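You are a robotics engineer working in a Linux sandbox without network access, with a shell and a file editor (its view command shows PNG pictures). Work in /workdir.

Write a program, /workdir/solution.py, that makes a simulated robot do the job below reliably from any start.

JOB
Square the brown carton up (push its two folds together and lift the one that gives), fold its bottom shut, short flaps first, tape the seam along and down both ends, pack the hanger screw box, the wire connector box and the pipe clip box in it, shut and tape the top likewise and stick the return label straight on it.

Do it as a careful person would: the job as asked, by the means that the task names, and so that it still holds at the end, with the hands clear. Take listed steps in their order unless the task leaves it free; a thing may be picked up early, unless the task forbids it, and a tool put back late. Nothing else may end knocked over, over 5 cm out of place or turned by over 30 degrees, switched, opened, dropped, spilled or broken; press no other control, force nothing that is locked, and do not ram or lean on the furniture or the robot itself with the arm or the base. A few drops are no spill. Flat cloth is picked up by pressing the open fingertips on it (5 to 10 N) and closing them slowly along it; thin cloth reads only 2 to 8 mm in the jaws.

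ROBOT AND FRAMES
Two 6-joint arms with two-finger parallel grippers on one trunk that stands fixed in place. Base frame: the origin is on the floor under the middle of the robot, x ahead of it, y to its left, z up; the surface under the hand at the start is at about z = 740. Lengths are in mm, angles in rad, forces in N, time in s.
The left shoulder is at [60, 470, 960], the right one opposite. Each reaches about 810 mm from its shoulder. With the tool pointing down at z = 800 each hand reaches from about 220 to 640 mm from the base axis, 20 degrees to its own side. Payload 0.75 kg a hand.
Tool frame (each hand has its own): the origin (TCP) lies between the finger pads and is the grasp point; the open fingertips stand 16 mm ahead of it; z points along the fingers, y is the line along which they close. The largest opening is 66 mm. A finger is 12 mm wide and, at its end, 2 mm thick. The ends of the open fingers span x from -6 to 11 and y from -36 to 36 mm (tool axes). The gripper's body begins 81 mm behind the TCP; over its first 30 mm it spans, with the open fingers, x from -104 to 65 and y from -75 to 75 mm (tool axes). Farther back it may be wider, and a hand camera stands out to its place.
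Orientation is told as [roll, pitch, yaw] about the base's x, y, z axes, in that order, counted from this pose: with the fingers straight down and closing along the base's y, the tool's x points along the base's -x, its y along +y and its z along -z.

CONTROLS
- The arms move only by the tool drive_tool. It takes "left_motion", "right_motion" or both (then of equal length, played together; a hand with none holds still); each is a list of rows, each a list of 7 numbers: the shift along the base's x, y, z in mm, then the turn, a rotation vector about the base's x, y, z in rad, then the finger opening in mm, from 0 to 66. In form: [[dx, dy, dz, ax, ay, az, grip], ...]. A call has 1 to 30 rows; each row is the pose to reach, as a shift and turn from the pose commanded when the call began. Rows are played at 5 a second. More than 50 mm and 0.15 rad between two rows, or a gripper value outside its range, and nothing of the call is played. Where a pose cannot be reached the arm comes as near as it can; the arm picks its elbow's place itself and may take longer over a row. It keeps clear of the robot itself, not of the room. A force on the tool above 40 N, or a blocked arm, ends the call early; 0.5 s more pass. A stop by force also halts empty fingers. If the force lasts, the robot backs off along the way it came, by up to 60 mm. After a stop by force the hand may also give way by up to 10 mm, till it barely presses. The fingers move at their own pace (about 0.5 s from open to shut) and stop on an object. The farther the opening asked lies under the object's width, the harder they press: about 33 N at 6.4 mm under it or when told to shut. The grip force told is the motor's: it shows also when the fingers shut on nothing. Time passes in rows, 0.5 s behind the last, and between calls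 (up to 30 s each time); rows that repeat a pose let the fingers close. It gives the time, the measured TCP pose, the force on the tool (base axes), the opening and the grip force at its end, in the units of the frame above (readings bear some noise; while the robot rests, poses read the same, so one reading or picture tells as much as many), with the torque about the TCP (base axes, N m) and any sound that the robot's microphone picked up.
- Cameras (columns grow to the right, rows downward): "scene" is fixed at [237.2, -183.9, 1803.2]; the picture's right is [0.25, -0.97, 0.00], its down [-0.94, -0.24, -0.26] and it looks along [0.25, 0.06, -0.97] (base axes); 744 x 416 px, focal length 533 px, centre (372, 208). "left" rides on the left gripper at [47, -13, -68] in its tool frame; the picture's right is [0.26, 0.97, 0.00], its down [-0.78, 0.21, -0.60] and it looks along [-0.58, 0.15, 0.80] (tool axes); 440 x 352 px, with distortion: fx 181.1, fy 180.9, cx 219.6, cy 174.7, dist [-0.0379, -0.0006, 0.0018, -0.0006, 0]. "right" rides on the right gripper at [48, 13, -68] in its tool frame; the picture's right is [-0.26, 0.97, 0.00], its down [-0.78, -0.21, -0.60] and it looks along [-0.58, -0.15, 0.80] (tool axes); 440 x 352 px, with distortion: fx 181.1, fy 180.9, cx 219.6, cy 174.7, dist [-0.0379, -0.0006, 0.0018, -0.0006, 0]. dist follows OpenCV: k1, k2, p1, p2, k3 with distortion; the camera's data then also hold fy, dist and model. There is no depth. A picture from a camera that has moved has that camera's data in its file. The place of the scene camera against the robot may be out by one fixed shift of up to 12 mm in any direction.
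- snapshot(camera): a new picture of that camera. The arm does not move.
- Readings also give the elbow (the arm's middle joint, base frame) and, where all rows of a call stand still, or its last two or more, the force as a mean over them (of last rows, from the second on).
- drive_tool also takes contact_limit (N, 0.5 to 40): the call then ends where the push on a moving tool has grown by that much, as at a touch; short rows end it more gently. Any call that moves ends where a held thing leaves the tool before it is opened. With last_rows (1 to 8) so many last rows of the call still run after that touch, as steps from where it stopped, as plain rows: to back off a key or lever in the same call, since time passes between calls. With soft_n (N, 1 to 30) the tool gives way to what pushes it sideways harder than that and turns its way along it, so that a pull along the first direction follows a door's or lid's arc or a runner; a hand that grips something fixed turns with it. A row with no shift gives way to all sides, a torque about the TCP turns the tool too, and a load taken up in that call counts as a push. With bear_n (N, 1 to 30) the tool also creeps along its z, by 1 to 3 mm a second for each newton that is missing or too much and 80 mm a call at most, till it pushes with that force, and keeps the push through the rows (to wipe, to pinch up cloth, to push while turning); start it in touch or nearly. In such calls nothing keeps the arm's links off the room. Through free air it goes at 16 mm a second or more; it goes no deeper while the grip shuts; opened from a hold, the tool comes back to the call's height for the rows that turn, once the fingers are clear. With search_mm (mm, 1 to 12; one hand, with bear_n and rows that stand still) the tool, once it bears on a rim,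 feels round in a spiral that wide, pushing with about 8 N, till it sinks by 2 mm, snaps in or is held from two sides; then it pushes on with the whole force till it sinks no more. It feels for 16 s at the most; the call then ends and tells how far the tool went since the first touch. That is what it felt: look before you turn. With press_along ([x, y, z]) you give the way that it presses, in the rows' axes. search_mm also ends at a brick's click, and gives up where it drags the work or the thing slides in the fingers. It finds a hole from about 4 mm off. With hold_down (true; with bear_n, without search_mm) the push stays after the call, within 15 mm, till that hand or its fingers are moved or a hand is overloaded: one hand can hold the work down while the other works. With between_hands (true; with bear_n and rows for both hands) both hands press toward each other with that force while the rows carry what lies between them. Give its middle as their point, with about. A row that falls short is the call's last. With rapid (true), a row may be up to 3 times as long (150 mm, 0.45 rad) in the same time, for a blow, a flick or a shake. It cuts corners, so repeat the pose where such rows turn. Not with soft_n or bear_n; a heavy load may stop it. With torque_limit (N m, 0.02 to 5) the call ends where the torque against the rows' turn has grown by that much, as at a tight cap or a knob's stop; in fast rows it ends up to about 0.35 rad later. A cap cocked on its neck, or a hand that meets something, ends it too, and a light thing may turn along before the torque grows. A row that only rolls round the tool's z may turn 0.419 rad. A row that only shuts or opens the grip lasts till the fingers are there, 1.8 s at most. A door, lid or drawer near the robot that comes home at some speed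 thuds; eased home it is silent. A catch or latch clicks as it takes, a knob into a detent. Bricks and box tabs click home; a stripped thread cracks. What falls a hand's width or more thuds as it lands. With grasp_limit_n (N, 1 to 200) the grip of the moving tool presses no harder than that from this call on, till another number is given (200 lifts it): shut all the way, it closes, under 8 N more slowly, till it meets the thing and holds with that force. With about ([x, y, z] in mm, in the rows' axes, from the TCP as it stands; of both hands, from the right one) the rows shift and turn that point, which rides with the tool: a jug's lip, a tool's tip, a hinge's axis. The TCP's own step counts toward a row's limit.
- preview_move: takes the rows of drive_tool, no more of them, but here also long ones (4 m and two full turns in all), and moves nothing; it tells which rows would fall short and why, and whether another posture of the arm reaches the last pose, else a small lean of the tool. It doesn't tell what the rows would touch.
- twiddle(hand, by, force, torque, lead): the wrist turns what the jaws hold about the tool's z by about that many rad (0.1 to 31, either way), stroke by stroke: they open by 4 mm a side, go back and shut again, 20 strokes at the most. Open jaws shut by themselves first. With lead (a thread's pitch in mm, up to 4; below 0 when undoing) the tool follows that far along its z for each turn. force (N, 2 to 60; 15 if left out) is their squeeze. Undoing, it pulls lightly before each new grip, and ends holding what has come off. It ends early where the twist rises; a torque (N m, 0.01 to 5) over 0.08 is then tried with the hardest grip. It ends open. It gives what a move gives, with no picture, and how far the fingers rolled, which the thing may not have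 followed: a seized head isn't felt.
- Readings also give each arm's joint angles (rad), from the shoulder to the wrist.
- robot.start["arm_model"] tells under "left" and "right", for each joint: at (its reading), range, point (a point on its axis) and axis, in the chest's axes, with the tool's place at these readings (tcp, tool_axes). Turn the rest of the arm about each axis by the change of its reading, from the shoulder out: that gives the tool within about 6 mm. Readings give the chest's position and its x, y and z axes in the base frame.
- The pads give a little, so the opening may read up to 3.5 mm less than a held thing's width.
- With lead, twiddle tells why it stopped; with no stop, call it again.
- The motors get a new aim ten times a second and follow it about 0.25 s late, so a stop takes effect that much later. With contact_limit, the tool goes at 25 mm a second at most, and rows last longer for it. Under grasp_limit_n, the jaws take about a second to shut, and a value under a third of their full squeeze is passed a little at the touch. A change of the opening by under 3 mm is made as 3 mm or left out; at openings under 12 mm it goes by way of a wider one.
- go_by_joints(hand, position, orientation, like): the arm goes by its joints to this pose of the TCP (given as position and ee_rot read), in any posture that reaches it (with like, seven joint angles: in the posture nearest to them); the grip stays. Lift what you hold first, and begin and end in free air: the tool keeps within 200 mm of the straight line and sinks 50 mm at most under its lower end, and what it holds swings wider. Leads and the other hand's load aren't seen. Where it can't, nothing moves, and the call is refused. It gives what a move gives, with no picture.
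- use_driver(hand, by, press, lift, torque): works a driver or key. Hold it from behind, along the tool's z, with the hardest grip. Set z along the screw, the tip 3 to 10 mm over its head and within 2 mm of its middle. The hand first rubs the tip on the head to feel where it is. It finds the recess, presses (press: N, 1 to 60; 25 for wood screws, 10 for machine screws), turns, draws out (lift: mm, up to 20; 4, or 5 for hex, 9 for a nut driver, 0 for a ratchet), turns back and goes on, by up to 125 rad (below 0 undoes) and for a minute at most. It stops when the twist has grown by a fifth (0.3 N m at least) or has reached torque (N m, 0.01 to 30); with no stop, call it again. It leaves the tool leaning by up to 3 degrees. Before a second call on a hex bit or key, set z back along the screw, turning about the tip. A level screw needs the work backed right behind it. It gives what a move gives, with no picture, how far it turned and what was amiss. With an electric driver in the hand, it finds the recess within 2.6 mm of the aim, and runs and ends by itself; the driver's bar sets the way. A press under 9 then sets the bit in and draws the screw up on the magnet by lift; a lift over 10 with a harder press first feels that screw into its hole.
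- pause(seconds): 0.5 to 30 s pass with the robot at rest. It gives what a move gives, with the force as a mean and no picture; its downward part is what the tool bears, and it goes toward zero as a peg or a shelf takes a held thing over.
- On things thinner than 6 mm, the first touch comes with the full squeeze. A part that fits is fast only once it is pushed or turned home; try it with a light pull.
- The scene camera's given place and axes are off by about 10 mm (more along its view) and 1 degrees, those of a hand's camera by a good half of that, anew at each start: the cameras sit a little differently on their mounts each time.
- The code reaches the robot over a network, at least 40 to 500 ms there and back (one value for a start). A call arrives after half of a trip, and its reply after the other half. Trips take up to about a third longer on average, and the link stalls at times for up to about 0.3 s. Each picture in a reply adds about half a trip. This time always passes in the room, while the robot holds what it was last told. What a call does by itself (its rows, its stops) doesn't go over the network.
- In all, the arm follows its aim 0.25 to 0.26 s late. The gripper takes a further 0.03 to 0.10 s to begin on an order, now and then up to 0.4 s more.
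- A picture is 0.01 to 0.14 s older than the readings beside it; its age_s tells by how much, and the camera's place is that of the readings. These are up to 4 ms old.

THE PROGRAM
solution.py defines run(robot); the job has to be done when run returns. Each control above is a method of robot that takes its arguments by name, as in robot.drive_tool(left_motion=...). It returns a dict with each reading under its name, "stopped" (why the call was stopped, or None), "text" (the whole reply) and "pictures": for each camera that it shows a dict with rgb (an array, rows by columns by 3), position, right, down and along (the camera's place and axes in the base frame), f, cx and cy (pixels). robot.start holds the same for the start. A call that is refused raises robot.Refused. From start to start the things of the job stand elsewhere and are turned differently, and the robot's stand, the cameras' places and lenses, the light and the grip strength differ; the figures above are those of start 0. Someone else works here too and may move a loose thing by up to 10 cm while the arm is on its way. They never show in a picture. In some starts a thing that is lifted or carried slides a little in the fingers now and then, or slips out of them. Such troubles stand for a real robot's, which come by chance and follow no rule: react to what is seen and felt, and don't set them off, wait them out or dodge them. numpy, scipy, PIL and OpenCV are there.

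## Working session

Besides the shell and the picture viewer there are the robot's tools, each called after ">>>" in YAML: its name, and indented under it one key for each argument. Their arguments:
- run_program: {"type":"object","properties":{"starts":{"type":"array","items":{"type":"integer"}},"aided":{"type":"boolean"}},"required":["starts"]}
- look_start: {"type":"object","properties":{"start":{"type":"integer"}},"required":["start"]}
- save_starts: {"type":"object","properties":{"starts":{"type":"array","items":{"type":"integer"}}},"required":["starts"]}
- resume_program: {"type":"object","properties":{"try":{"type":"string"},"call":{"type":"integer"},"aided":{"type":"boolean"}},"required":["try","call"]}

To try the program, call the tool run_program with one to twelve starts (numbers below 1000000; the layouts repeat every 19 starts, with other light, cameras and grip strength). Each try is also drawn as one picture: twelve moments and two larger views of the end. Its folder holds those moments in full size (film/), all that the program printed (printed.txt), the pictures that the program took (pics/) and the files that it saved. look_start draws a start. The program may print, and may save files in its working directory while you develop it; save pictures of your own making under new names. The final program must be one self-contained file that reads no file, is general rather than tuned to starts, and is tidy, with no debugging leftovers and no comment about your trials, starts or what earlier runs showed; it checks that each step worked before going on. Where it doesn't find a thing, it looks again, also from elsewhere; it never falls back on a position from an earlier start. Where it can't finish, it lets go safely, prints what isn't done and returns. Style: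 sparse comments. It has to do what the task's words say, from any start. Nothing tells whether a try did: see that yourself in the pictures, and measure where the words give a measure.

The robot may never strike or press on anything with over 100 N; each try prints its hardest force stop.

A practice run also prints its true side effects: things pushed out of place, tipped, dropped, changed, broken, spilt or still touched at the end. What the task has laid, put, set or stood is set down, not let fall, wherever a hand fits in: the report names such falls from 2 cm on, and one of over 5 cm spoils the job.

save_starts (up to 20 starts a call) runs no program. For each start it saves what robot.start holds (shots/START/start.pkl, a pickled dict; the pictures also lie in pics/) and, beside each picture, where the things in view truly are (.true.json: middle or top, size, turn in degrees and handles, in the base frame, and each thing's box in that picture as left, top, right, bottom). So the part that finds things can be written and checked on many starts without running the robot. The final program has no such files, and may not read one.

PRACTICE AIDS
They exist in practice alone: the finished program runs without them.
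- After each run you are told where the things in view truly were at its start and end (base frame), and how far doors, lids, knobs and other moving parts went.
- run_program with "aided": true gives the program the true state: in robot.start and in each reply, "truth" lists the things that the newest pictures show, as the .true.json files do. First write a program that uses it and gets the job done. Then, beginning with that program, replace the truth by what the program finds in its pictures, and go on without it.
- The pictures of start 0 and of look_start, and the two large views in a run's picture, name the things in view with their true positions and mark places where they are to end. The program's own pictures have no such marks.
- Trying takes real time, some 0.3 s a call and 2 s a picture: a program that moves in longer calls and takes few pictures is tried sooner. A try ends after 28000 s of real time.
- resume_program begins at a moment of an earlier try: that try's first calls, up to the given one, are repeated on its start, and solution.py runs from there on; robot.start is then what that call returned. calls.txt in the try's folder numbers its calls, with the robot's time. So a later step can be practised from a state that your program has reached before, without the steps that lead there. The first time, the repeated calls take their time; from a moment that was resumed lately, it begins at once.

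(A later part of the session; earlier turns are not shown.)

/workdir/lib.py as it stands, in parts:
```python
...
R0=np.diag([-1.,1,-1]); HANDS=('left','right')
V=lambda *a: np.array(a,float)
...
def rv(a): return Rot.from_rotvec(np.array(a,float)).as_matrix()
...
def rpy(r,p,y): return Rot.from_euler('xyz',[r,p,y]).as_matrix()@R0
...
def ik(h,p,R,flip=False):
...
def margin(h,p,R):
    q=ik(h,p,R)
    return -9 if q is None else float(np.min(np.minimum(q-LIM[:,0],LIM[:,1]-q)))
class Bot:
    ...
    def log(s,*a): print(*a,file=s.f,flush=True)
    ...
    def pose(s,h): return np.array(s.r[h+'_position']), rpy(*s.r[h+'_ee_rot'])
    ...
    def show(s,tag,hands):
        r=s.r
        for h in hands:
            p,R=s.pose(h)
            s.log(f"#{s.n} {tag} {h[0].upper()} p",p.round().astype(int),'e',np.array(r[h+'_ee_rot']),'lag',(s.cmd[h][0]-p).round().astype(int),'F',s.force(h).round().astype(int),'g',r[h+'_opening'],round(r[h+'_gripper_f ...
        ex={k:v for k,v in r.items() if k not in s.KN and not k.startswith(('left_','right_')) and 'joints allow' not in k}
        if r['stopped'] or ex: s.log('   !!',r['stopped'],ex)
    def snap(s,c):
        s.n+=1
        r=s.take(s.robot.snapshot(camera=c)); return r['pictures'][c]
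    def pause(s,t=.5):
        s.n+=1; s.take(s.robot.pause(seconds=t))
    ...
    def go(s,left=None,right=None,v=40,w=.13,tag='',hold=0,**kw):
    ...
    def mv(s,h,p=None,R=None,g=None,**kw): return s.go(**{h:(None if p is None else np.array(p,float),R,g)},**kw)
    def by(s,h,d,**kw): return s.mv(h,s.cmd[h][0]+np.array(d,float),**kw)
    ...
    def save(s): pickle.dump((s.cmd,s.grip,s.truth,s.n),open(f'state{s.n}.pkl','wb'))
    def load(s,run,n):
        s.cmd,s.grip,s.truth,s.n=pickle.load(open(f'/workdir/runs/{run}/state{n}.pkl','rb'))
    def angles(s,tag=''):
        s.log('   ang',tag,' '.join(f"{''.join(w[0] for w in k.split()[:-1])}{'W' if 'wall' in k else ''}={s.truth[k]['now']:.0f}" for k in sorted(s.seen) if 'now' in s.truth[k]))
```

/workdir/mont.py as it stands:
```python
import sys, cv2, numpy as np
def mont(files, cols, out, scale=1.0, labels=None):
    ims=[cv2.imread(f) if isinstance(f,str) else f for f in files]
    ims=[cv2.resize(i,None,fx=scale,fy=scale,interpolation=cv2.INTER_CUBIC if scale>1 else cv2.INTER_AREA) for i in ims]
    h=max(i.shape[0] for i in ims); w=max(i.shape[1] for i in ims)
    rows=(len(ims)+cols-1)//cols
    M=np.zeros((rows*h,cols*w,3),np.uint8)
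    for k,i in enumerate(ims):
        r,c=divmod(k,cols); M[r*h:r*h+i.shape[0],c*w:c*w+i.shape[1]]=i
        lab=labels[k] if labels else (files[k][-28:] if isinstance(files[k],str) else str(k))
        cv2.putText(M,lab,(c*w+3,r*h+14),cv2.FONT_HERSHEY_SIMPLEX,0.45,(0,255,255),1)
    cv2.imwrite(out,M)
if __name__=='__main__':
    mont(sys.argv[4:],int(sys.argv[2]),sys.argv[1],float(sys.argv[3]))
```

```bash
cd /workdir; cat > last.sh <<'E'
#!/bin/bash
ls -d /workdir/runs/* | sort -V | tail -1
E
chmod +x last.sh; cat > lk.py <<'E'
import sys,glob,cv2,os
from mont import mont
# usage: lk.py cols scale [filter] [run]; hand pictures are turned upright
run=sorted(glob.glob('/workdir/runs/*'),key=lambda s:int(os.path.basename(s).split('_')[0]))[-1] if len(sys.argv)<5 else glob.glob(f'/workdir/runs/{sys.argv[4]}*')[0]
fs=sorted(glob.glob(run+'/pics/*.png'),key=lambda s:int(os.path.basename(s).split('_')[0]))
fs=[f for f in fs if not os.path.basename(f).startswith('000')]
flt=sys.argv[3] if len(sys.argv)>3 else ''
if ':' in flt:
    c,sl=flt.split('/') if '/' in flt else ('',flt)
    fs=[f for f in fs if c in os.path.basename(f)][slice(*[int(x) if x else None for x in sl.split(':')])]
else: fs=[f for f in fs if any(k in os.path.basename(f) for k in flt.split(','))]
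ims=[cv2.imread(f) for f in fs]
ims=[i if 'scene' in f else i[::-1,::-1].copy() for i,f in zip(ims,fs)]
mont(ims,int(sys.argv[1]),'/workdir/v/a.png',float(sys.argv[2]),[os.path.basename(f) for f in fs]); print(run,len(fs))
E
tail -n +12 $(./last.sh)/log.txt; python3 lk.py 2 1.6
```

```text
#16  R p [ 446 -598  898] e [0.01 0.   0.  ] lag [ 4 -2  2] F [-6  2 -2] g 66.0 0
#17  R p [ 330 -578  793] e [ 0.01 -0.    0.  ] lag [ 0 -2 -3] F [ 6 -2 -2] g 0.0 24
#18 p R p [ 330 -578  793] e [ 0.01 -0.   -0.  ] lag [ 0 -2 -3] F [ 6 -1 -3] g 0.0 25
#19  R p [ 331 -579  756] e [ 0.   -0.02 -0.  ] lag [0 0 0] F [-2  0  3] g 0.0 25
   !! stopped in row 11 (right hand): the force on the tool changed by as much as was asked; the commanded pose now lies on the row's line, as far along as the tool got {'stopped in row 11 (right hand)': "the force on the tool changed by as much as was asked; the commanded pose now lies on the row's line, as far along as the tool got"}
#20 p R p [ 331 -579  756] e [ 0.   -0.02 -0.  ] lag [0 0 0] F [-1  1  2] g 0.0 25
#21  R p [ 327 -578  781] e [ 0.01 -0.   -0.  ] lag [ 3 -1  5] F [ 0  0 -7] g 0.0 26
#22  R p [ 331 -580  758] e [ 0.   -0.02 -0.  ] lag [ 0  1 -2] F [-2  0  3] g 0.0 25
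#23  R p [ 332 -581  756] e [-0.   -0.02  0.  ] lag [0 0 0] F [-1  0  2] g 0.0 0
   !! stopped in row 1 (right hand): the force on the tool passed its limit at 40 N (the readings are from after the stop); the commanded pose is now the measured one {'stops so far': '1, the hardest at 40 N', 'stopped in row 1 (right hand)': 'the force on the tool passed its limit at 40 N (the readings are from after the stop); the commanded pose is now the measured one'}
#24  R p [ 333 -582  755] e [-0.01 -0.03  0.  ] lag [ 0  0 -9] F [-10   2  38] g 0.1 0
   !! None {'stops so far': '1, the hardest at 40 N'}
#25  R p [ 333 -581  756] e [-0.01 -0.02 -0.  ] lag [0 0 0] F [-2  1  7] g 0.1 0
   !! stopped in row 1 (right hand): the force on the tool passed its limit at 45 N (the readings are from after the stop); the commanded pose is now the measured one {'stops so far': '2, the hardest at 45 N', 'stopped in row 1 (right hand)': 'the force on the tool passed its limit at 45 N (the readings are from after the stop); the commanded pose is now the measured one'}
#26  R p [ 328 -580  809] e [ 0.   -0.01  0.  ] lag [ 4 -2  7] F [ 0  1 -7] g 0.0 0
   !! None {'stops so far': '2, the hardest at 45 N'}
#27  R p [ 336 -582  777] e [-0.01 -0.03  0.  ] lag [0 0 0] F [2 0 4] g 0.0 0
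   !! None {'stops so far': '2, the hardest at 45 N'}
#28  R p [ 330 -580  799] e [ 0.   -0.01 -0.  ] lag [ 6 -2  8] F [-1  0 -7] g 0.0 0
   !! None {'stops so far': '2, the hardest at 45 N'}
/workdir/runs/003_start0 4
```

View /workdir/v/a.png

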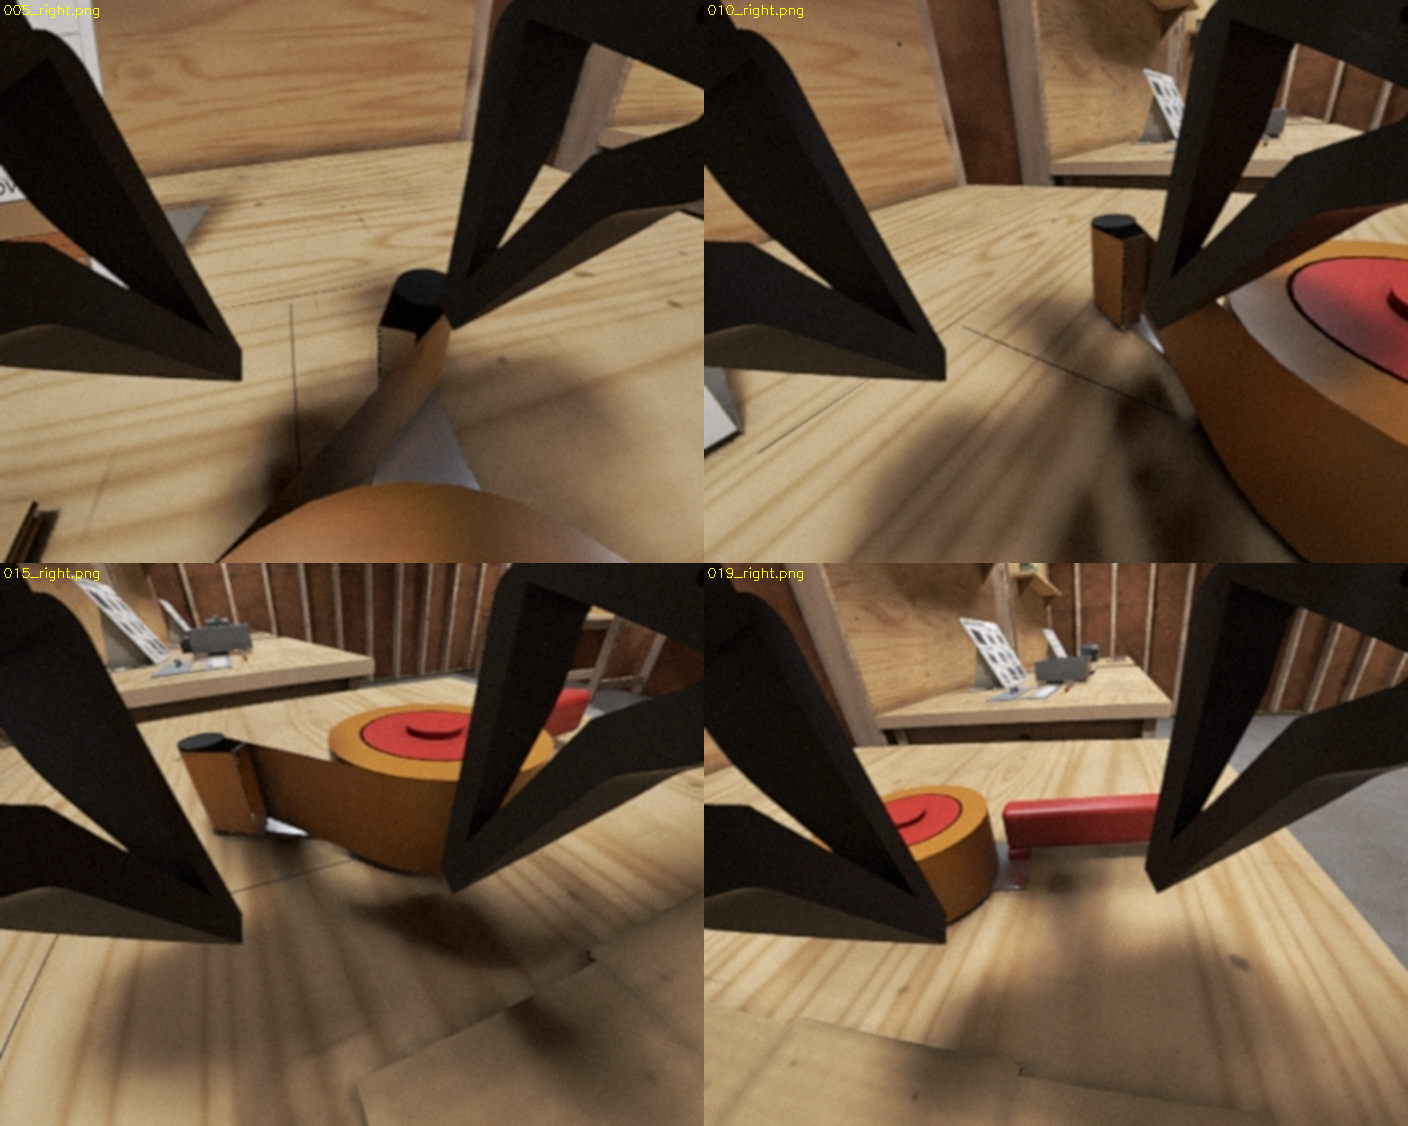

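```bash
cd /workdir; cat >> lib.py <<'E'
def project(c,P):
    d=np.asarray(P,float)-c['position']
    z=d@c['along']; x=(d@c['right'])/z; y=(d@c['down'])/z
    if 'dist' in c:
        k1,k2,p1,p2,k3=c['dist']; r2=np.minimum(x*x+y*y,5); k=1+k1*r2+k2*r2*r2+k3*r2**3
        x,y=x*k+2*p1*x*y+p2*(r2+2*x*x),y*k+p1*(r2+2*y*y)+2*p2*x*y
    return np.stack([np.where(z>0,c['cx']+c['f']*x,-1e3),np.where(z>0,c['cy']+c.get('fy',c['f'])*y,-1e3)],-1)
def ray(c,uv):
    uv=np.asarray(uv,float)
    n=(uv-[c['cx'],c['cy']])/[c['f'],c.get('fy',c['f'])]
    if 'dist' in c:
        n=cv2.undistortPointsIter(n.reshape(-1,1,2),np.eye(3),np.array(c['dist'],float),None,None,(3,30,1e-9)).reshape(uv.shape)
    return n[...,:1]*c['right']+n[...,1:]*c['down']+c['along']
def onz(c,uv,z):
    d=ray(c,uv); return c['position']+d*((z-c['position'][2])/d[...,2:])
def topview(c,z,x0=100,x1=900,y0=-950,y1=550,mm=2):
    xs=np.arange(x1,x0,-mm); ys=np.arange(y1,y0,-mm)
    P=np.stack([*np.meshgrid(xs,ys,indexing='ij'),np.full((len(xs),len(ys)),z)],-1)
    uv=project(c,P).astype(np.float32)
    return cv2.remap(c['rgb'],uv[...,0],uv[...,1],cv2.INTER_CUBIC)
def loadpic(f):
    c={k:(np.array(v) if isinstance(v,list) else v) for k,v in json.load(open(f[:-4]+'.json')).items()}
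    c['rgb']=cv2.imread(f)[...,::-1].copy(); return c
E
sed -i "s/and 'joints allow' not in k}/and 'joints allow' not in k and 'stop' not in k}/; s/s.log('   !!',r\['stopped'\],ex)/s.log('   !!',(r['stopped'] or '')[:95],ex or '')/" lib.py
python3 - <<'E'
from lib import *
from mont import mont
ims=[]
for s in range(19):
    c=loadpic(f'shots/{s}/pics/000_scene.png'); i=topview(c,740,50,900,-950,650,4)[...,::-1].copy()
    for x in range(100,900,100): cv2.line(i,(0,(900-x)//4),(8,(900-x)//4),(0,255,0),1)
    for y in (-470,470): cv2.circle(i,((650-y)//4,(900-60)//4),606//4,(255,0,0),1)
    cv2.line(i,(650//4,0),(650//4,300),(0,255,0),1); cv2.line(i,(0,150),(400,150),(0,255,0),1)
    ims.append(i)
mont(ims,4,'v/a.png',1.15)
E
```

```text
(no output)
```

View /workdir/v/a.png

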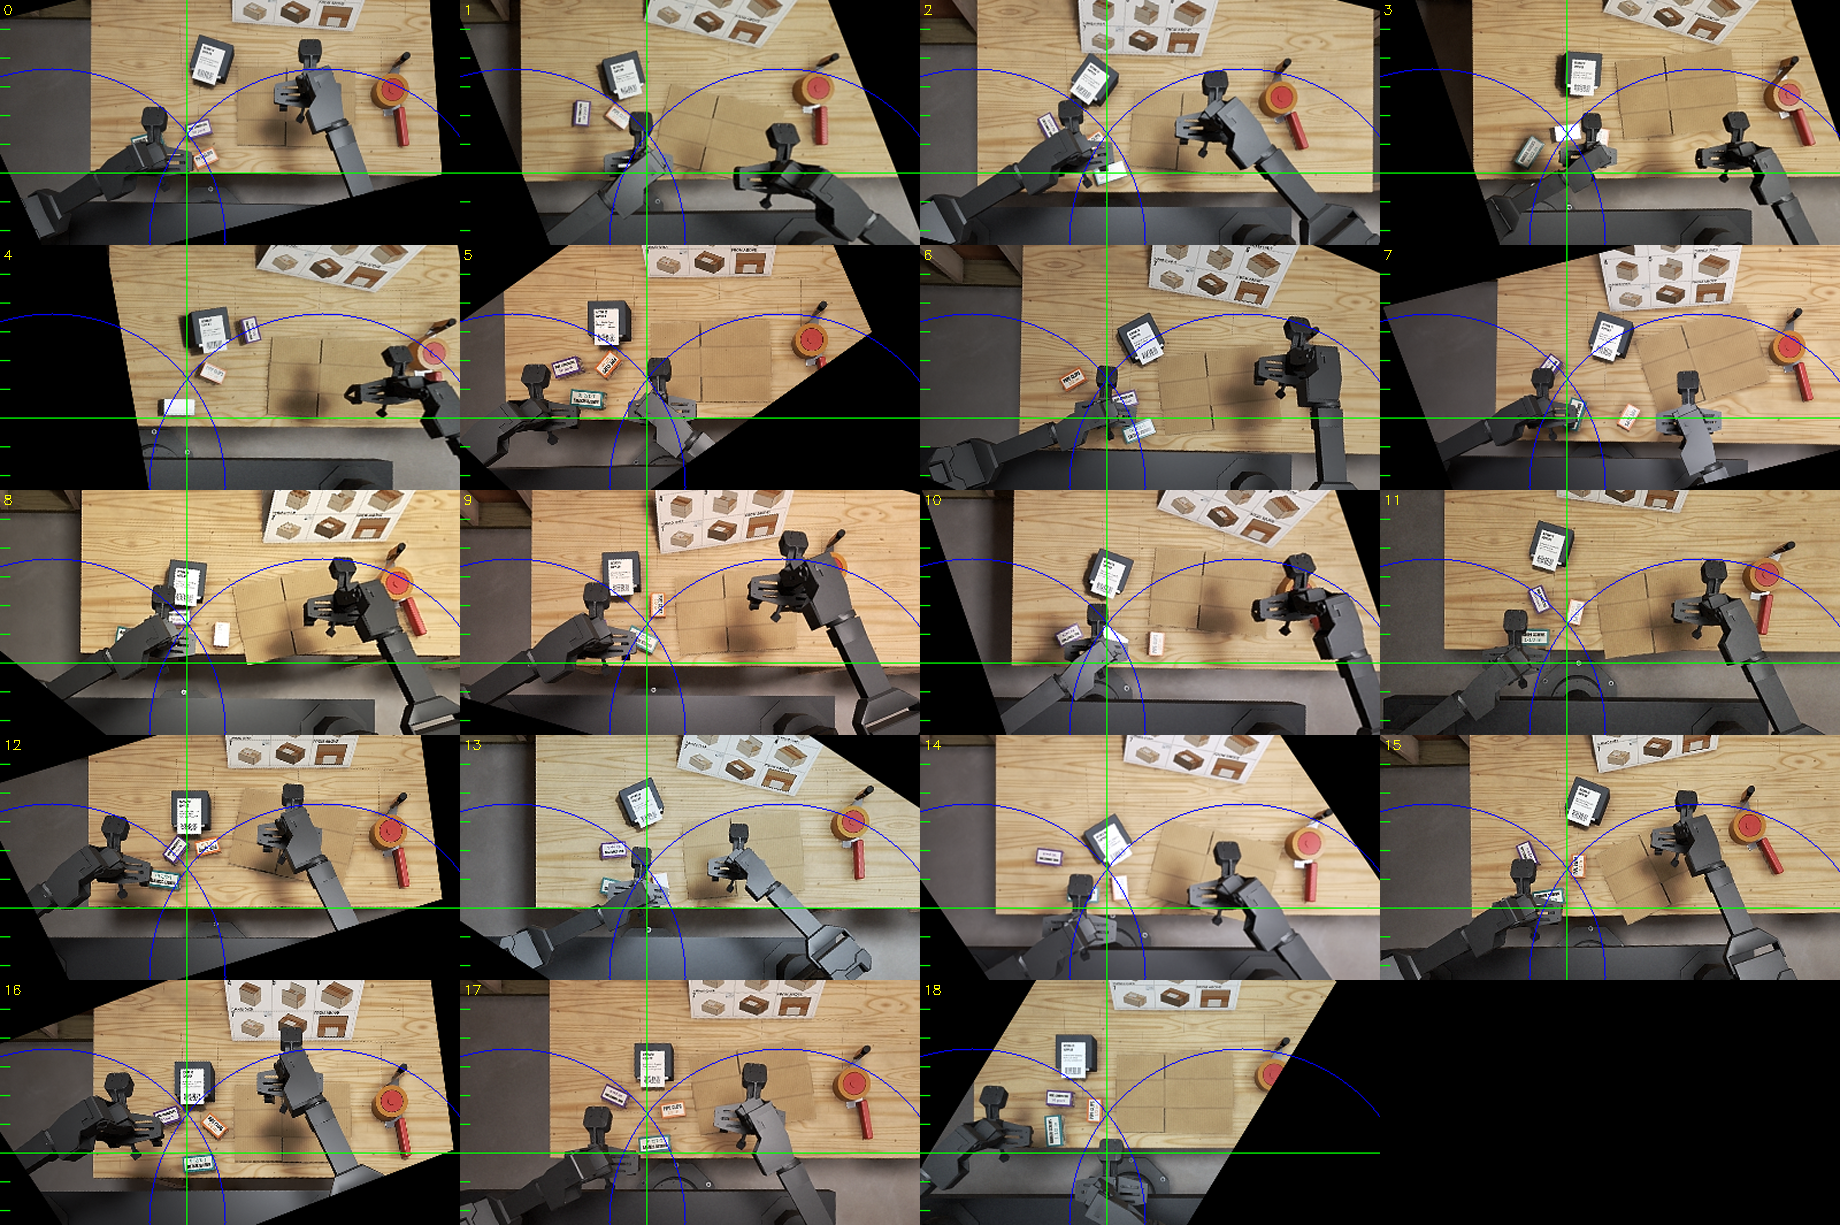

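```bash
cd /workdir; cat > aid.py <<'E'
from lib import *
SH={'left':V(60,470,960),'right':V(60,-470,960)}
HOME={'left':(V(300,420,1050),rpy(0,0,0)),'right':(V(300,-480,1050),rpy(0,0,0))}
def settle(b,h,p,R=None,n=2,tol=1.5):
    for _ in range(n):
        q,Q=b.pose(h); e=p-q
        if np.linalg.norm(e)<tol: break
        b.mv(h,b.cmd[h][0]+e, None if R is None else R@Q.T@b.cmd[h][1])
def grasp_pose(h,c,yaw):
    best=None
    for k in (0,1):
        for t in np.radians([0,10,-10,20,-20,30,-30]):
          for u in np.radians([0,5,-5,10,-10]):
            R=rv(Z*(yaw+k*np.pi))@rv(Y*t)@rv(X*u)@R0
            m=min(margin(h,c+V(0,0,z),R) for z in (0,80))
            q=ik(h,c,R)
            if m>.15:
                s=abs(t)+3*abs(u)+.1*abs(q[5])
                if best is None or s<best[0]: best=(s,R)
    return best
def move_box(b,h,name,to,toyaw):
    t=b.truth[name]; c=V(*t['centre']); c[2]=768; yaw=np.radians(t['yaw'])
    s,R=grasp_pose(h,c,yaw)
    b.go(**{h:[(c+V(0,0,80),R,66)]}); b.mv(h,c+V(0,0,35)); settle(b,h,c+V(0,0,35),R)
    b.by(h,[0,0,-35],v=15); b.mv(h,g=0,grasp_limit_n=15,hold=4)
    b.by(h,[0,0,80])
    R2=rv(Z*((toyaw-yaw+np.pi/2)%np.pi-np.pi/2))@R
    b.mv(h,V(*to,850),R2); b.mv(h,V(*to,770),v=15); b.mv(h,g=66,hold=2); b.by(h,[0,0,90])
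E
cat > exp.py <<'E'
from aid import *
def run(robot):
    b=Bot(robot)
    b.go(left=HOME['left'],right=HOME['right']); b.snap('scene')
    move_box(b,'left','hanger screw box',(400,420),0)
    move_box(b,'left','wire connector box',(530,420),0)
    move_box(b,'left','pipe clip box',(640,400),0)
    b.snap('scene')
    for k in ('hanger screw box','wire connector box','pipe clip box'): b.log(b.truth[k])
    b.save()
E
```

```text
(no output)
```

>>> run_program:
  starts: [5]
  aided: true

```text
start 5: the program ran to its end; ended at 56 s after 34 calls; force stops 0; side effects: none; picture: runs/004_start5/film.png
truly, at the start (base frame, mm): hanger screw box middle [398.0, 162.0, 760.0], turned 84.0 degrees; brown carton inside top [475.0, -165.0, 828.0], turned -90.0 degrees; wire connector box middle [503.0, 227.0, 760.0], turned -74.0 degrees; pipe clip box middle [512.0, 92.0, 758.0], turned 139.0 degrees; return label middle [620.0, 80.0, 815.0], turned -90.0 degrees; brown carton left bottom flap middle [430.0, -130.0, 749.0], turned to 0.0 degrees (shut 90.0, open 0.0); brown carton front bottom flap middle [426.0, -165.0, 742.0], turned to 0.0 degrees (shut 90.0, open 0.0); brown carton left wall middle [520.0, -130.0, 749.0], turned to 2.0 degrees (shut 90.0, open 0.0); brown carton back bottom flap middle [426.0, -335.0, 752.0], turned to 0.0 degrees (shut 90.0, open 0.0); brown carton back wall middle [520.0, -335.0, 752.0], turned to 178.0 degrees (shut 90.0, open 0.0); brown carton left top flap middle [610.0, -130.0, 749.0], turned to 0.0 degrees (shut 90.0, open 0.0); brown carton front top flap middle [614.0, -165.0, 742.0], turned to 0.0 degrees (shut 90.0, open 0.0); label feeder middle [646.0, 80.0, 777.0], turned -90.0 degrees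; brown carton back top flap middle [614.0, -335.0, 752.0], turned to 0.0 degrees (shut 90.0, open 0.0)
truly, at the end (base frame, mm): hanger screw box middle [400.0, 419.0, 760.0], turned 0.0 degrees; brown carton inside top [475.0, -165.0, 828.0], turned -90.0 degrees; wire connector box middle [527.0, 419.0, 760.0], turned 0.0 degrees; pipe clip box middle [638.0, 399.0, 758.0], turned 179.0 degrees; return label middle [620.0, 80.0, 815.0], turned -90.0 degrees; label feeder middle [646.0, 80.0, 777.0], turned -90.0 degrees; brown carton back bottom flap middle [426.0, -335.0, 752.0], turned to 0.0 degrees (shut 90.0, open 0.0); brown carton back wall middle [520.0, -335.0, 752.0], turned to 178.0 degrees (shut 90.0, open 0.0); red tape gun middle [544.0, -596.0, 769.0], turned 10.0 degrees
truly, parts that move: brown carton left bottom flap turns from 90 (shut) to 0 (open) degrees: 0 at the start, 0 to 0 on the way, 0 at the end; brown carton front bottom flap turns from 90 (shut) to 0 (open) degrees: 0 at the start, 0 to 0 on the way, 0 at the end; brown carton left wall turns from 90 (shut) to 0 (open) degrees: 2 at the start, 2 to 2 on the way, 2 at the end; brown carton back bottom flap turns from 90 (shut) to 0 (open) degrees: 0 at the start, 0 to 0 on the way, 0 at the end; brown carton back wall turns from 90 (shut) to 0 (open) degrees: 178 at the start, 178 to 178 on the way, 178 at the end; brown carton left top flap turns from 90 (shut) to 0 (open) degrees: 0 at the start, 0 to 0 on the way, 0 at the end; brown carton front top flap turns from 90 (shut) to 0 (open) degrees: 0 at the start, 0 to 0 on the way, 0 at the end; brown carton back top flap turns from 90 (shut) to 0 (open) degrees: 0 at the start, 0 to 0 on the way, 0 at the end
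```

```bash
cd /workdir; ls runs/004_start5; cat >> aid.py <<'E'
def aim(az,t,roll=0): return rv(Z*np.radians(az))@rv(-Y*np.radians(t))@R0@rv(Z*np.radians(roll))
def tip(b,h): p,R=b.pose(h); return p+16*R[:,2]
def tcp(t,R): return np.array(t,float)-16*R[:,2]
E
cat > exp.py <<'E'
from aid import *
def run(robot):
    b=Bot(robot); b.load('004_start5',34)
    RL=aim(-90,55); RR=aim(90,50)
    b.go(left=(tcp([520,-25,900],RL),RL),right=(tcp([520,-480,900],RR),RR))
    b.go(left=(tcp([520,-30,775],RL),RL),right=(tcp([520,-475,775],RR),RR))
    b.by('left',[0,0,-50],contact_limit=5,v=5); b.by('right',[0,0,-50],contact_limit=5,v=5)
    b.log(tip(b,'left'),tip(b,'right'))
    b.snap('left');b.snap('right');b.snap('scene')
    z0=tip(b,'right')[2]+1
    b.by('left',[0,-12,1]); b.mv('right',tcp([520,-445,z0],RR),v=5)
    b.snap('scene'); b.angles(); b.log(b.truth['inside'])
    for a in (10,20,35,50,70,90):
        a=np.radians(a)
        b.mv('right',tcp([520,-285-155*np.cos(a),z0+155*np.sin(a)],RR),v=10)
        b.snap('scene'); b.angles();b.log(b.truth['inside'])
    b.save()
    b.by('right',[0,-100,0],v=10)
    b.snap('scene'); b.angles()
    b.pause(10); b.angles()
E
```

```text
calls.txt
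film
film.png
log.txt
pics
printed.txt
solution.py
state34.pkl
```

>>> resume_program:
  try: "004_start5"
  call: 34
  aided: true

```text
start 5: the program ran to its end; ended at 91 s after 25 calls; force stops 0; side effects: none; picture: runs/005_start5/film.png
truly, at the start (base frame, mm): hanger screw box middle [398.0, 162.0, 760.0], turned 84.0 degrees; brown carton inside top [475.0, -165.0, 828.0], turned -90.0 degrees; wire connector box middle [503.0, 227.0, 760.0], turned -74.0 degrees; pipe clip box middle [512.0, 92.0, 758.0], turned 139.0 degrees; return label middle [620.0, 80.0, 815.0], turned -90.0 degrees; brown carton left bottom flap middle [430.0, -130.0, 749.0], turned to 0.0 degrees (shut 90.0, open 0.0); brown carton front bottom flap middle [426.0, -165.0, 742.0], turned to 0.0 degrees (shut 90.0, open 0.0); brown carton left wall middle [520.0, -130.0, 749.0], turned to 2.0 degrees (shut 90.0, open 0.0); brown carton back bottom flap middle [426.0, -335.0, 752.0], turned to 0.0 degrees (shut 90.0, open 0.0); brown carton back wall middle [520.0, -335.0, 752.0], turned to 178.0 degrees (shut 90.0, open 0.0); brown carton left top flap middle [610.0, -130.0, 749.0], turned to 0.0 degrees (shut 90.0, open 0.0); brown carton front top flap middle [614.0, -165.0, 742.0], turned to 0.0 degrees (shut 90.0, open 0.0); label feeder middle [646.0, 80.0, 777.0], turned -90.0 degrees; brown carton back top flap middle [614.0, -335.0, 752.0], turned to 0.0 degrees (shut 90.0, open 0.0)
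truly, at the end (base frame, mm): brown carton middle [520.0, -165.0, 742.0], turned -90.0 degrees; hanger screw box middle [400.0, 419.0, 760.0], turned 0.0 degrees; brown carton inside top [475.0, -165.0, 828.0], turned -90.0 degrees; wire connector box middle [527.0, 419.0, 760.0], turned 0.0 degrees; pipe clip box middle [638.0, 399.0, 758.0], turned 179.0 degrees; return label middle [620.0, 80.0, 815.0], turned -90.0 degrees; brown carton left wall middle [520.0, -130.0, 749.0], turned to 2.0 degrees (shut 90.0, open 0.0); brown carton left bottom flap middle [430.0, -130.0, 749.0], turned to 0.0 degrees (shut 90.0, open 0.0); brown carton left top flap middle [610.0, -130.0, 749.0], turned to 0.0 degrees (shut 90.0, open 0.0); brown carton front bottom flap middle [426.0, -165.0, 742.0], turned to 0.0 degrees (shut 90.0, open 0.0); brown carton front top flap middle [614.0, -165.0, 742.0], turned to 0.0 degrees (shut 90.0, open 0.0); label feeder middle [646.0, 80.0, 777.0], turned -90.0 degrees; brown carton back wall middle [520.0, -335.0, 752.0], turned to 178.0 degrees (shut 90.0, open 0.0); brown carton back top flap middle [614.0, -335.0, 752.0], turned to 0.0 degrees (shut 90.0, open 0.0); brown carton back bottom flap middle [426.0, -335.0, 752.0], turned to 0.0 degrees (shut 90.0, open 0.0); red tape gun middle [544.0, -595.0, 769.0], turned 10.0 degrees
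truly, parts that move: brown carton left bottom flap turns from 90 (shut) to 0 (open) degrees: 0 at the start, 0 to 0 on the way, 0 at the end; brown carton front bottom flap turns from 90 (shut) to 0 (open) degrees: 0 at the start, 0 to 0 on the way, 0 at the end; brown carton left wall turns from 90 (shut) to 0 (open) degrees: 2 at the start, 2 to 2 on the way, 2 at the end; brown carton back bottom flap turns from 90 (shut) to 0 (open) degrees: 0 at the start, 0 to 0 on the way, 0 at the end; brown carton back wall turns from 90 (shut) to 0 (open) degrees: 178 at the start, 178 to 178 on the way, 178 at the end; brown carton left top flap turns from 90 (shut) to 0 (open) degrees: 0 at the start, 0 to 0 on the way, 0 at the end; brown carton front top flap turns from 90 (shut) to 0 (open) degrees: 0 at the start, 0 to 0 on the way, 0 at the end; brown carton back top flap turns from 90 (shut) to 0 (open) degrees: 0 at the start, 0 to 0 on the way, 0 at the end
```

```bash
cd /workdir; cut -c1-150 $(./last.sh)/log.txt | grep -v "name" | head -24; python3 lk.py 3 1.0 0:6
```

```text
#35  L p [518 -11 903] e [-0.05 -0.95 -1.54] lag [ 2 -1  6] F [-14   8   2] g 66.0 0
#35  R p [ 515 -493  910] e [ 0.05 -0.88  1.53] lag [5 0 0] F [-12   5   1] g 66.0 0
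#36  L p [515 -20 794] e [ 0.03 -0.97 -1.64] lag [  5   3 -10] F [-10   6  12] g 65.8 0
#36  R p [ 516 -489  789] e [ 0.04 -0.89  1.56] lag [ 4  2 -3] F [-2  0  4] g 66.0 0
#37  L p [514 -25 788] e [ 0.07 -0.98 -1.68] lag [0 0 0] F [ 6 -5 -2] g 66.0 0
   !! stopped in row 4 (left hand): the force on the tool changed by as much as was asked; the comman 
#38  R p [ 516 -489  784] e [ 0.03 -0.89  1.57] lag [0 0 0] F [ 4 -1 -3] g 66.0 0
   !! stopped in row 3 (right hand): the force on the tool changed by as much as was asked; the comma 
[513.06 -38.46 778.96] [ 516.02 -476.32  774.37]
#42  L p [515 -38 793] e [ 0.08 -0.98 -1.7 ] lag [-2  1 -4] F [-15  10   6] g 66.0 0
#43  R p [ 518 -459  781] e [ 0.05 -0.89  1.55] lag [2 2 5] F [13 -5 -8] g 66.0 0
   ang  bt=0 bW=178 fb=0 lb=0 lt=0 lW=2 rb=-0 rt=-0 rW=2
#45  R p [ 520 -453  807] e [ 0.04 -0.88  1.55] lag [0 3 5] F [12 -4 -9] g 66.0 0
   ang  bt=0 bW=178 fb=0 lb=0 lt=0 lW=2 rb=-0 rt=-0 rW=2
#47  R p [ 522 -445  834] e [ 0.04 -0.88  1.55] lag [-2  2  5] F [13 -4 -6] g 66.0 0
   ang  bt=0 bW=178 fb=0 lb=0 lt=0 lW=2 rb=-0 rt=-0 rW=2
#49  R p [ 522 -428  870] e [ 0.04 -0.88  1.55] lag [-2  4  5] F [14 -3 -6] g 66.0 0
   ang  bt=0 bW=178 fb=0 ft=0 lb=0 lt=0 lW=2 rb=-0 rt=-0 rW=2
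#51  R p [ 523 -400  900] e [ 0.04 -0.88  1.55] lag [-3  3  5] F [13 -3 -5] g 66.0 0
   ang  bW=178 fb=0 ft=0 lb=0 lt=0 lW=2 rb=-0 rt=-0 rW=2
#53  R p [ 522 -353  926] e [ 0.06 -0.88  1.54] lag [-2  3  5] F [11 -2 -4] g 66.0 0
   ang  bb=0 bt=0 bW=178 fb=0 ft=0 lb=0 lt=0 lW=2 rW=2
#55  R p [ 521 -299  932] e [ 0.06 -0.87  1.54] lag [-1  2  8] F [10  0 -3] g 66.0 0
   ang  bb=0 bt=0 bW=178 fb=0 ft=0 lb=0 lt=0 lW=2 rW=2
/workdir/runs/005_start5 6
```

View /workdir/v/a.png

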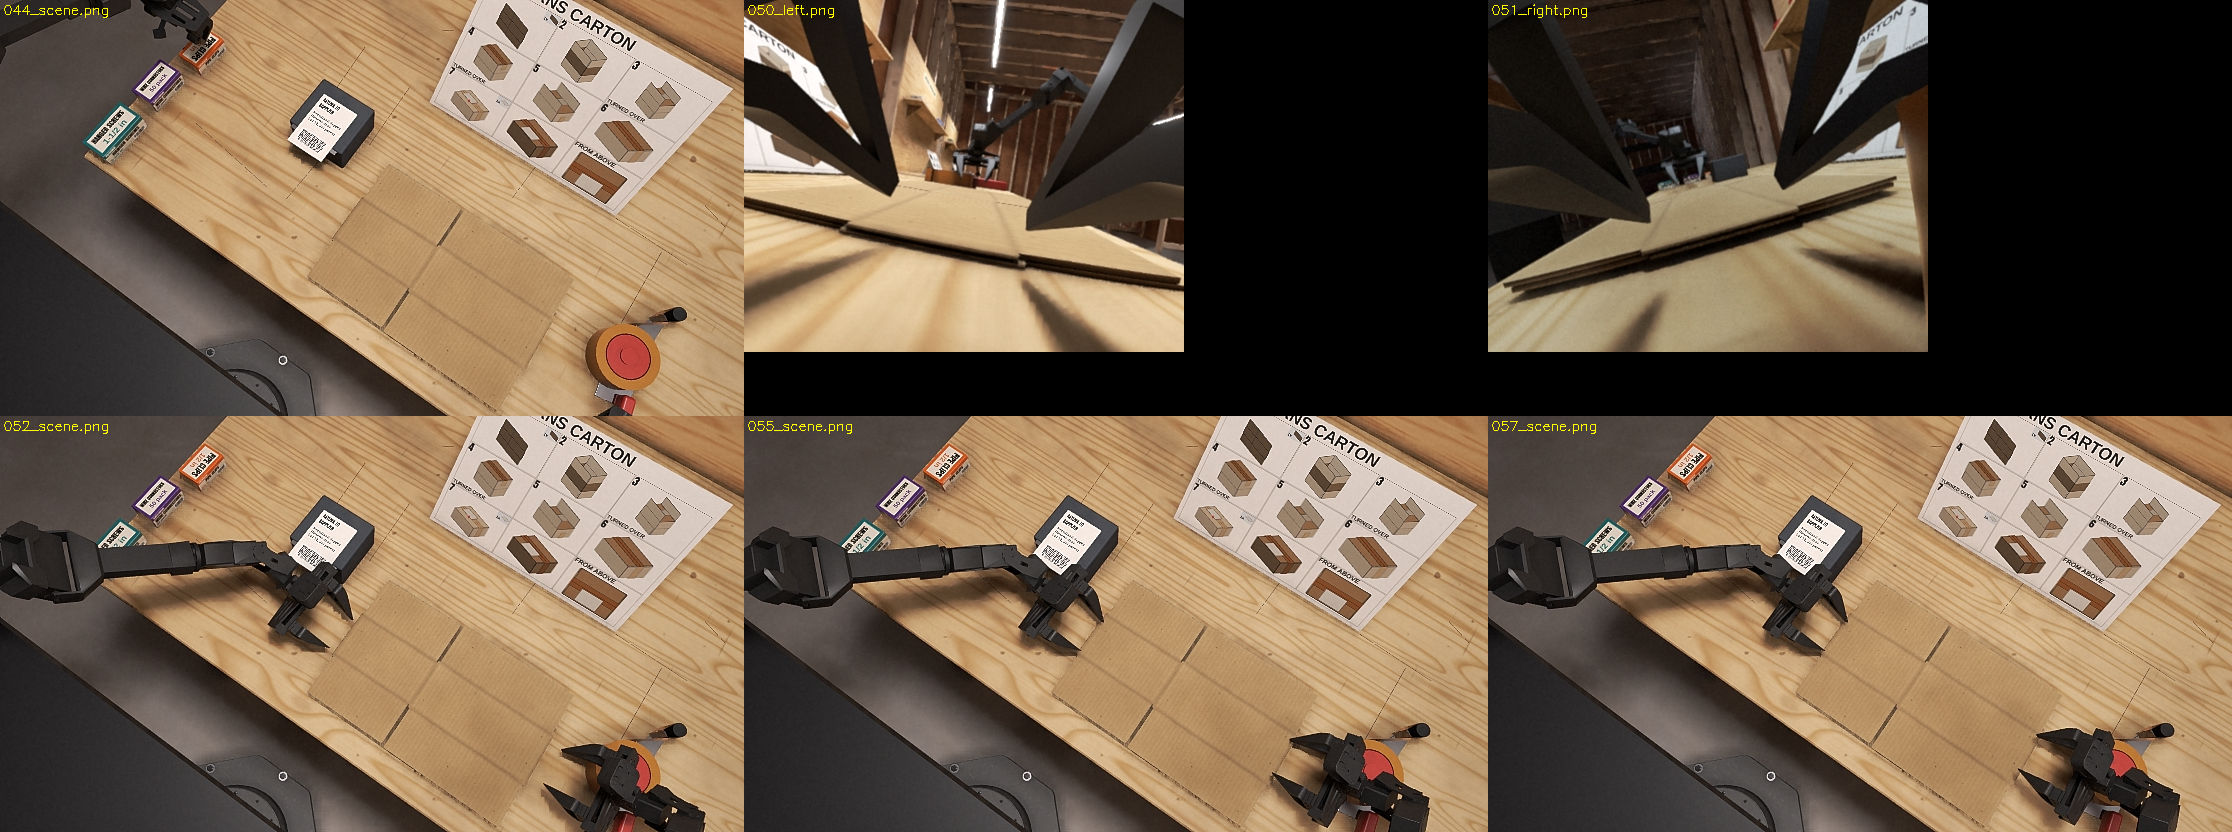

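```bash
cd /workdir; cat >> aid.py <<'E'
def cart(b):
    t=b.truth['inside']; b.log('   inside',t['top'],t['yaw'], *[(k,b.truth[k]['centre']) for k in ('brown carton',) if k in b.seen])
E
cat > exp.py <<'E'
from aid import *
def run(robot):
    b=Bot(robot); b.load('004_start5',34)
    R=aim(0,0)
    b.mv('right',[520,-230,800],R); b.by('right',[0,0,-50],contact_limit=5,v=5)
    b.by('right',[0,0,-1]); b.by('right',[-100,40,0],v=15); b.by('right',[0,0,80]); cart(b)
    RL=aim(-90,40); RR=aim(90,30)
    t=b.truth['inside']['top']; x=t[0]+45; yl=t[1]+120
    b.go(left=(tcp([x,yl+20,900],RL),RL),right=(tcp([x,yl-430,900],RR),RR))
    b.go(left=(tcp([x,yl+15,775],RL),RL),right=(tcp([x,yl-430,775],RR),RR))
    b.by('left',[0,0,-50],contact_limit=5,v=5); b.by('right',[0,0,-50],contact_limit=5,v=5)
    b.log(tip(b,'left'),tip(b,'right'))
    b.save()
    z0=tip(b,'right')[2]+1
    b.by('left',[0,-12,0]); b.mv('right',tcp([x,yl-400,z0],RR),v=5)
    b.snap('scene'); b.angles(); cart(b)
    for a in (10,20,35,50,70,90):
        a=np.radians(a)
        b.mv('right',tcp([x,yl-240-155*np.cos(a),z0+155*np.sin(a)],RR),v=10)
        b.angles(); cart(b)
    b.snap('scene'); b.save()
    b.by('right',[0,-100,0],v=10)
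    b.snap('scene'); b.angles()
    b.pause(10); b.angles()
E
```

```text
(no output)
```

>>> resume_program:
  try: "004_start5"
  call: 34
  aided: true

```text
start 5: the program ran to its end; ended at 100 s after 22 calls; force stops 0; side effects: rt carton left is still touched; picture: runs/006_start5/film.png
truly, at the start (base frame, mm): hanger screw box middle [398.0, 162.0, 760.0], turned 84.0 degrees; brown carton inside top [475.0, -165.0, 828.0], turned -90.0 degrees; wire connector box middle [503.0, 227.0, 760.0], turned -74.0 degrees; pipe clip box middle [512.0, 92.0, 758.0], turned 139.0 degrees; return label middle [620.0, 80.0, 815.0], turned -90.0 degrees; brown carton left bottom flap middle [430.0, -130.0, 749.0], turned to 0.0 degrees (shut 90.0, open 0.0); brown carton front bottom flap middle [426.0, -165.0, 742.0], turned to 0.0 degrees (shut 90.0, open 0.0); brown carton left wall middle [520.0, -130.0, 749.0], turned to 2.0 degrees (shut 90.0, open 0.0); brown carton back bottom flap middle [426.0, -335.0, 752.0], turned to 0.0 degrees (shut 90.0, open 0.0); brown carton back wall middle [520.0, -335.0, 752.0], turned to 178.0 degrees (shut 90.0, open 0.0); brown carton left top flap middle [610.0, -130.0, 749.0], turned to 0.0 degrees (shut 90.0, open 0.0); brown carton front top flap middle [614.0, -165.0, 742.0], turned to 0.0 degrees (shut 90.0, open 0.0); label feeder middle [646.0, 80.0, 777.0], turned -90.0 degrees; brown carton back top flap middle [614.0, -335.0, 752.0], turned to 0.0 degrees (shut 90.0, open 0.0)
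truly, at the end (base frame, mm): hanger screw box middle [400.0, 419.0, 760.0], turned 0.0 degrees; brown carton inside top [426.0, -142.0, 828.0], turned -86.0 degrees; wire connector box middle [527.0, 419.0, 760.0], turned 0.0 degrees; pipe clip box middle [638.0, 399.0, 758.0], turned 179.0 degrees; return label middle [620.0, 80.0, 815.0], turned -90.0 degrees; brown carton left wall middle [468.0, -104.0, 749.0], turned to 2.0 degrees (shut 90.0, open 0.0); brown carton left bottom flap middle [378.0, -110.0, 749.0], turned to 0.0 degrees (shut 90.0, open 0.0); brown carton left top flap middle [558.0, -98.0, 749.0], turned to 0.0 degrees (shut 90.0, open 0.0); brown carton front bottom flap middle [377.0, -145.0, 742.0], turned to 0.0 degrees (shut 90.0, open 0.0); brown carton front top flap middle [564.0, -133.0, 742.0], turned to 0.0 degrees (shut 90.0, open 0.0); brown carton back wall middle [481.0, -308.0, 752.0], turned to 178.0 degrees (shut 90.0, open 0.0); brown carton back bottom flap middle [388.0, -315.0, 752.0], turned to 0.0 degrees (shut 90.0, open 0.0); brown carton right top flap middle [574.0, -337.0, 745.0], turned to -0.0 degrees (shut 90.0, open 0.0); brown carton back top flap middle [575.0, -302.0, 752.0], turned to 0.0 degrees (shut 90.0, open 0.0); label feeder middle [646.0, 80.0, 777.0], turned -90.0 degrees; red tape gun middle [544.0, -596.0, 769.0], turned 10.0 degrees
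truly, parts that move: brown carton left bottom flap turns from 90 (shut) to 0 (open) degrees: 0 at the start, 0 to 0 on the way, 0 at the end; brown carton front bottom flap turns from 90 (shut) to 0 (open) degrees: 0 at the start, 0 to 0 on the way, 0 at the end; brown carton left wall turns from 90 (shut) to 0 (open) degrees: 2 at the start, 2 to 2 on the way, 2 at the end; brown carton back bottom flap turns from 90 (shut) to 0 (open) degrees: 0 at the start, 0 to 0 on the way, 0 at the end; brown carton back wall turns from 90 (shut) to 0 (open) degrees: 178 at the start, 178 to 178 on the way, 178 at the end; brown carton left top flap turns from 90 (shut) to 0 (open) degrees: 0 at the start, 0 to 0 on the way, 0 at the end; brown carton front top flap turns from 90 (shut) to 0 (open) degrees: 0 at the start, 0 to 0 on the way, 0 at the end; brown carton back top flap turns from 90 (shut) to 0 (open) degrees: 0 at the start, 0 to 0 on the way, 0 at the end
```

```bash
cd /workdir; cut -c1-150 $(./last.sh)/log.txt | grep -v "stopped in"; python3 lk.py 2 0.9 1:
```

```text
#35  R p [ 514 -232  801] e [0.01 0.   0.  ] lag [ 6  2 -1] F [-12  -6   2] g 66.0 0
#36  R p [ 516 -231  769] e [ 0.01  0.   -0.01] lag [0 0 0] F [0 0 1] g 66.0 0
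#37  R p [ 516 -231  769] e [ 0.01  0.   -0.  ] lag [ 0  0 -1] F [0 0 1] g 66.0 0
#38  R p [ 424 -197  769] e [ 0.    0.   -0.02] lag [-7  6 -1] F [12  6 -1] g 66.0 0
#39  R p [ 415 -195  840] e [-0.01  0.02  0.  ] lag [2 4 8] F [ 0  0 -6] g 66.0 0
   inside [425.0, -150.0, 828.0] -86.0
#40  L p [465   4 897] e [-0.04 -0.67 -1.56] lag [ 5 -3 16] F [-12  10   1] g 66.0 0
#40  R p [ 469 -466  919] e [ 0.02 -0.54  1.56] lag [ 1 -2 -5] F [-11   3  -2] g 66.0 0
#41  L p [464   0 776] e [-0.03 -0.67 -1.56] lag [ 6 -5 11] F [-5  4  4] g 66.0 0
#41  R p [ 471 -467  799] e [ 0.01 -0.54  1.58] lag [ -1  -1 -10] F [ 2 -2  4] g 66.0 0
#42  L p [462   1 766] e [-0.04 -0.67 -1.55] lag [0 0 0] F [ 0 -1 -3] g 66.0 0
#43  R p [ 469 -466  758] e [ 0.02 -0.55  1.57] lag [0 0 0] F [ 2  0 -7] g 66.0 0
[461.69  -9.01 753.95] [ 468.22 -457.21  744.52]
#44  L p [462 -10 770] e [-0.04 -0.67 -1.55] lag [ 0  0 -4] F [-12  10   4] g 66.0 0
#45  R p [ 471 -442  758] e [ 0.03 -0.54  1.57] lag [-1  4  1] F [12 -3 -7] g 66.0 0
   ang  bb=0 bt=0 bW=178 fb=0 ft=0 lb=0 lt=0 lW=2
   inside [425.0, -143.0, 828.0] -86.0
#47  R p [ 472 -433  783] e [ 0.02 -0.53  1.57] lag [-2  3  3] F [11 -2 -7] g 66.0 0
   ang  bb=0 bt=0 bW=178 fb=0 ft=0 lb=0 lt=0 lW=2
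   inside [425.0, -141.0, 828.0] -86.0
#48  R p [ 472 -426  809] e [ 0.02 -0.54  1.57] lag [-2  2  3] F [ 8 -2 -8] g 66.0 0
   ang  bb=0 bt=0 bW=178 fb=0 ft=0 lb=0 lt=0 lW=2
   inside [425.0, -141.0, 828.0] -86.0
#49  R p [ 470 -408  842] e [ 0.04 -0.54  1.56] lag [0 3 6] F [ 0 -1 -7] g 66.0 0
   ang  bb=0 bt=0 bW=178 fb=0 ft=0 lb=0 lt=0 lW=2
   inside [425.0, -141.0, 828.0] -86.0
#50  R p [ 470 -381  873] e [ 0.04 -0.53  1.56] lag [0 3 5] F [ 1  0 -8] g 66.0 0
   ang  bb=0 bt=0 bW=178 fb=0 ft=0 lb=0 lt=0 lW=2
   inside [426.0, -141.0, 828.0] -86.0
#51  R p [ 472 -335  899] e [ 0.04 -0.53  1.56] lag [-2  4  6] F [ 0  0 -7] g 66.0 0
   ang  bb=0 bt=0 bW=178 fb=0 ft=0 lb=0 lt=0 lW=2
   inside [426.0, -142.0, 828.0] -86.0
#52  R p [ 471 -283  912] e [ 0.03 -0.53  1.57] lag [-1  5  3] F [-4 -1 -3] g 66.0 0
   ang  bb=0 bt=0 bW=178 fb=0 ft=0 lb=0 lt=0 lW=2
   inside [426.0, -142.0, 828.0] -86.0
#54  R p [ 476 -379  913] e [ 0.02 -0.53  1.57] lag [-6  1  1] F [12  1 -4] g 66.0 0
   ang  bb=0 bt=0 bW=178 fb=0 ft=0 lb=0 lt=0 lW=2
   ang  bb=0 bt=0 bW=178 fb=0 ft=0 lb=0 lt=0 lW=2
/workdir/runs/006_start5 3
```

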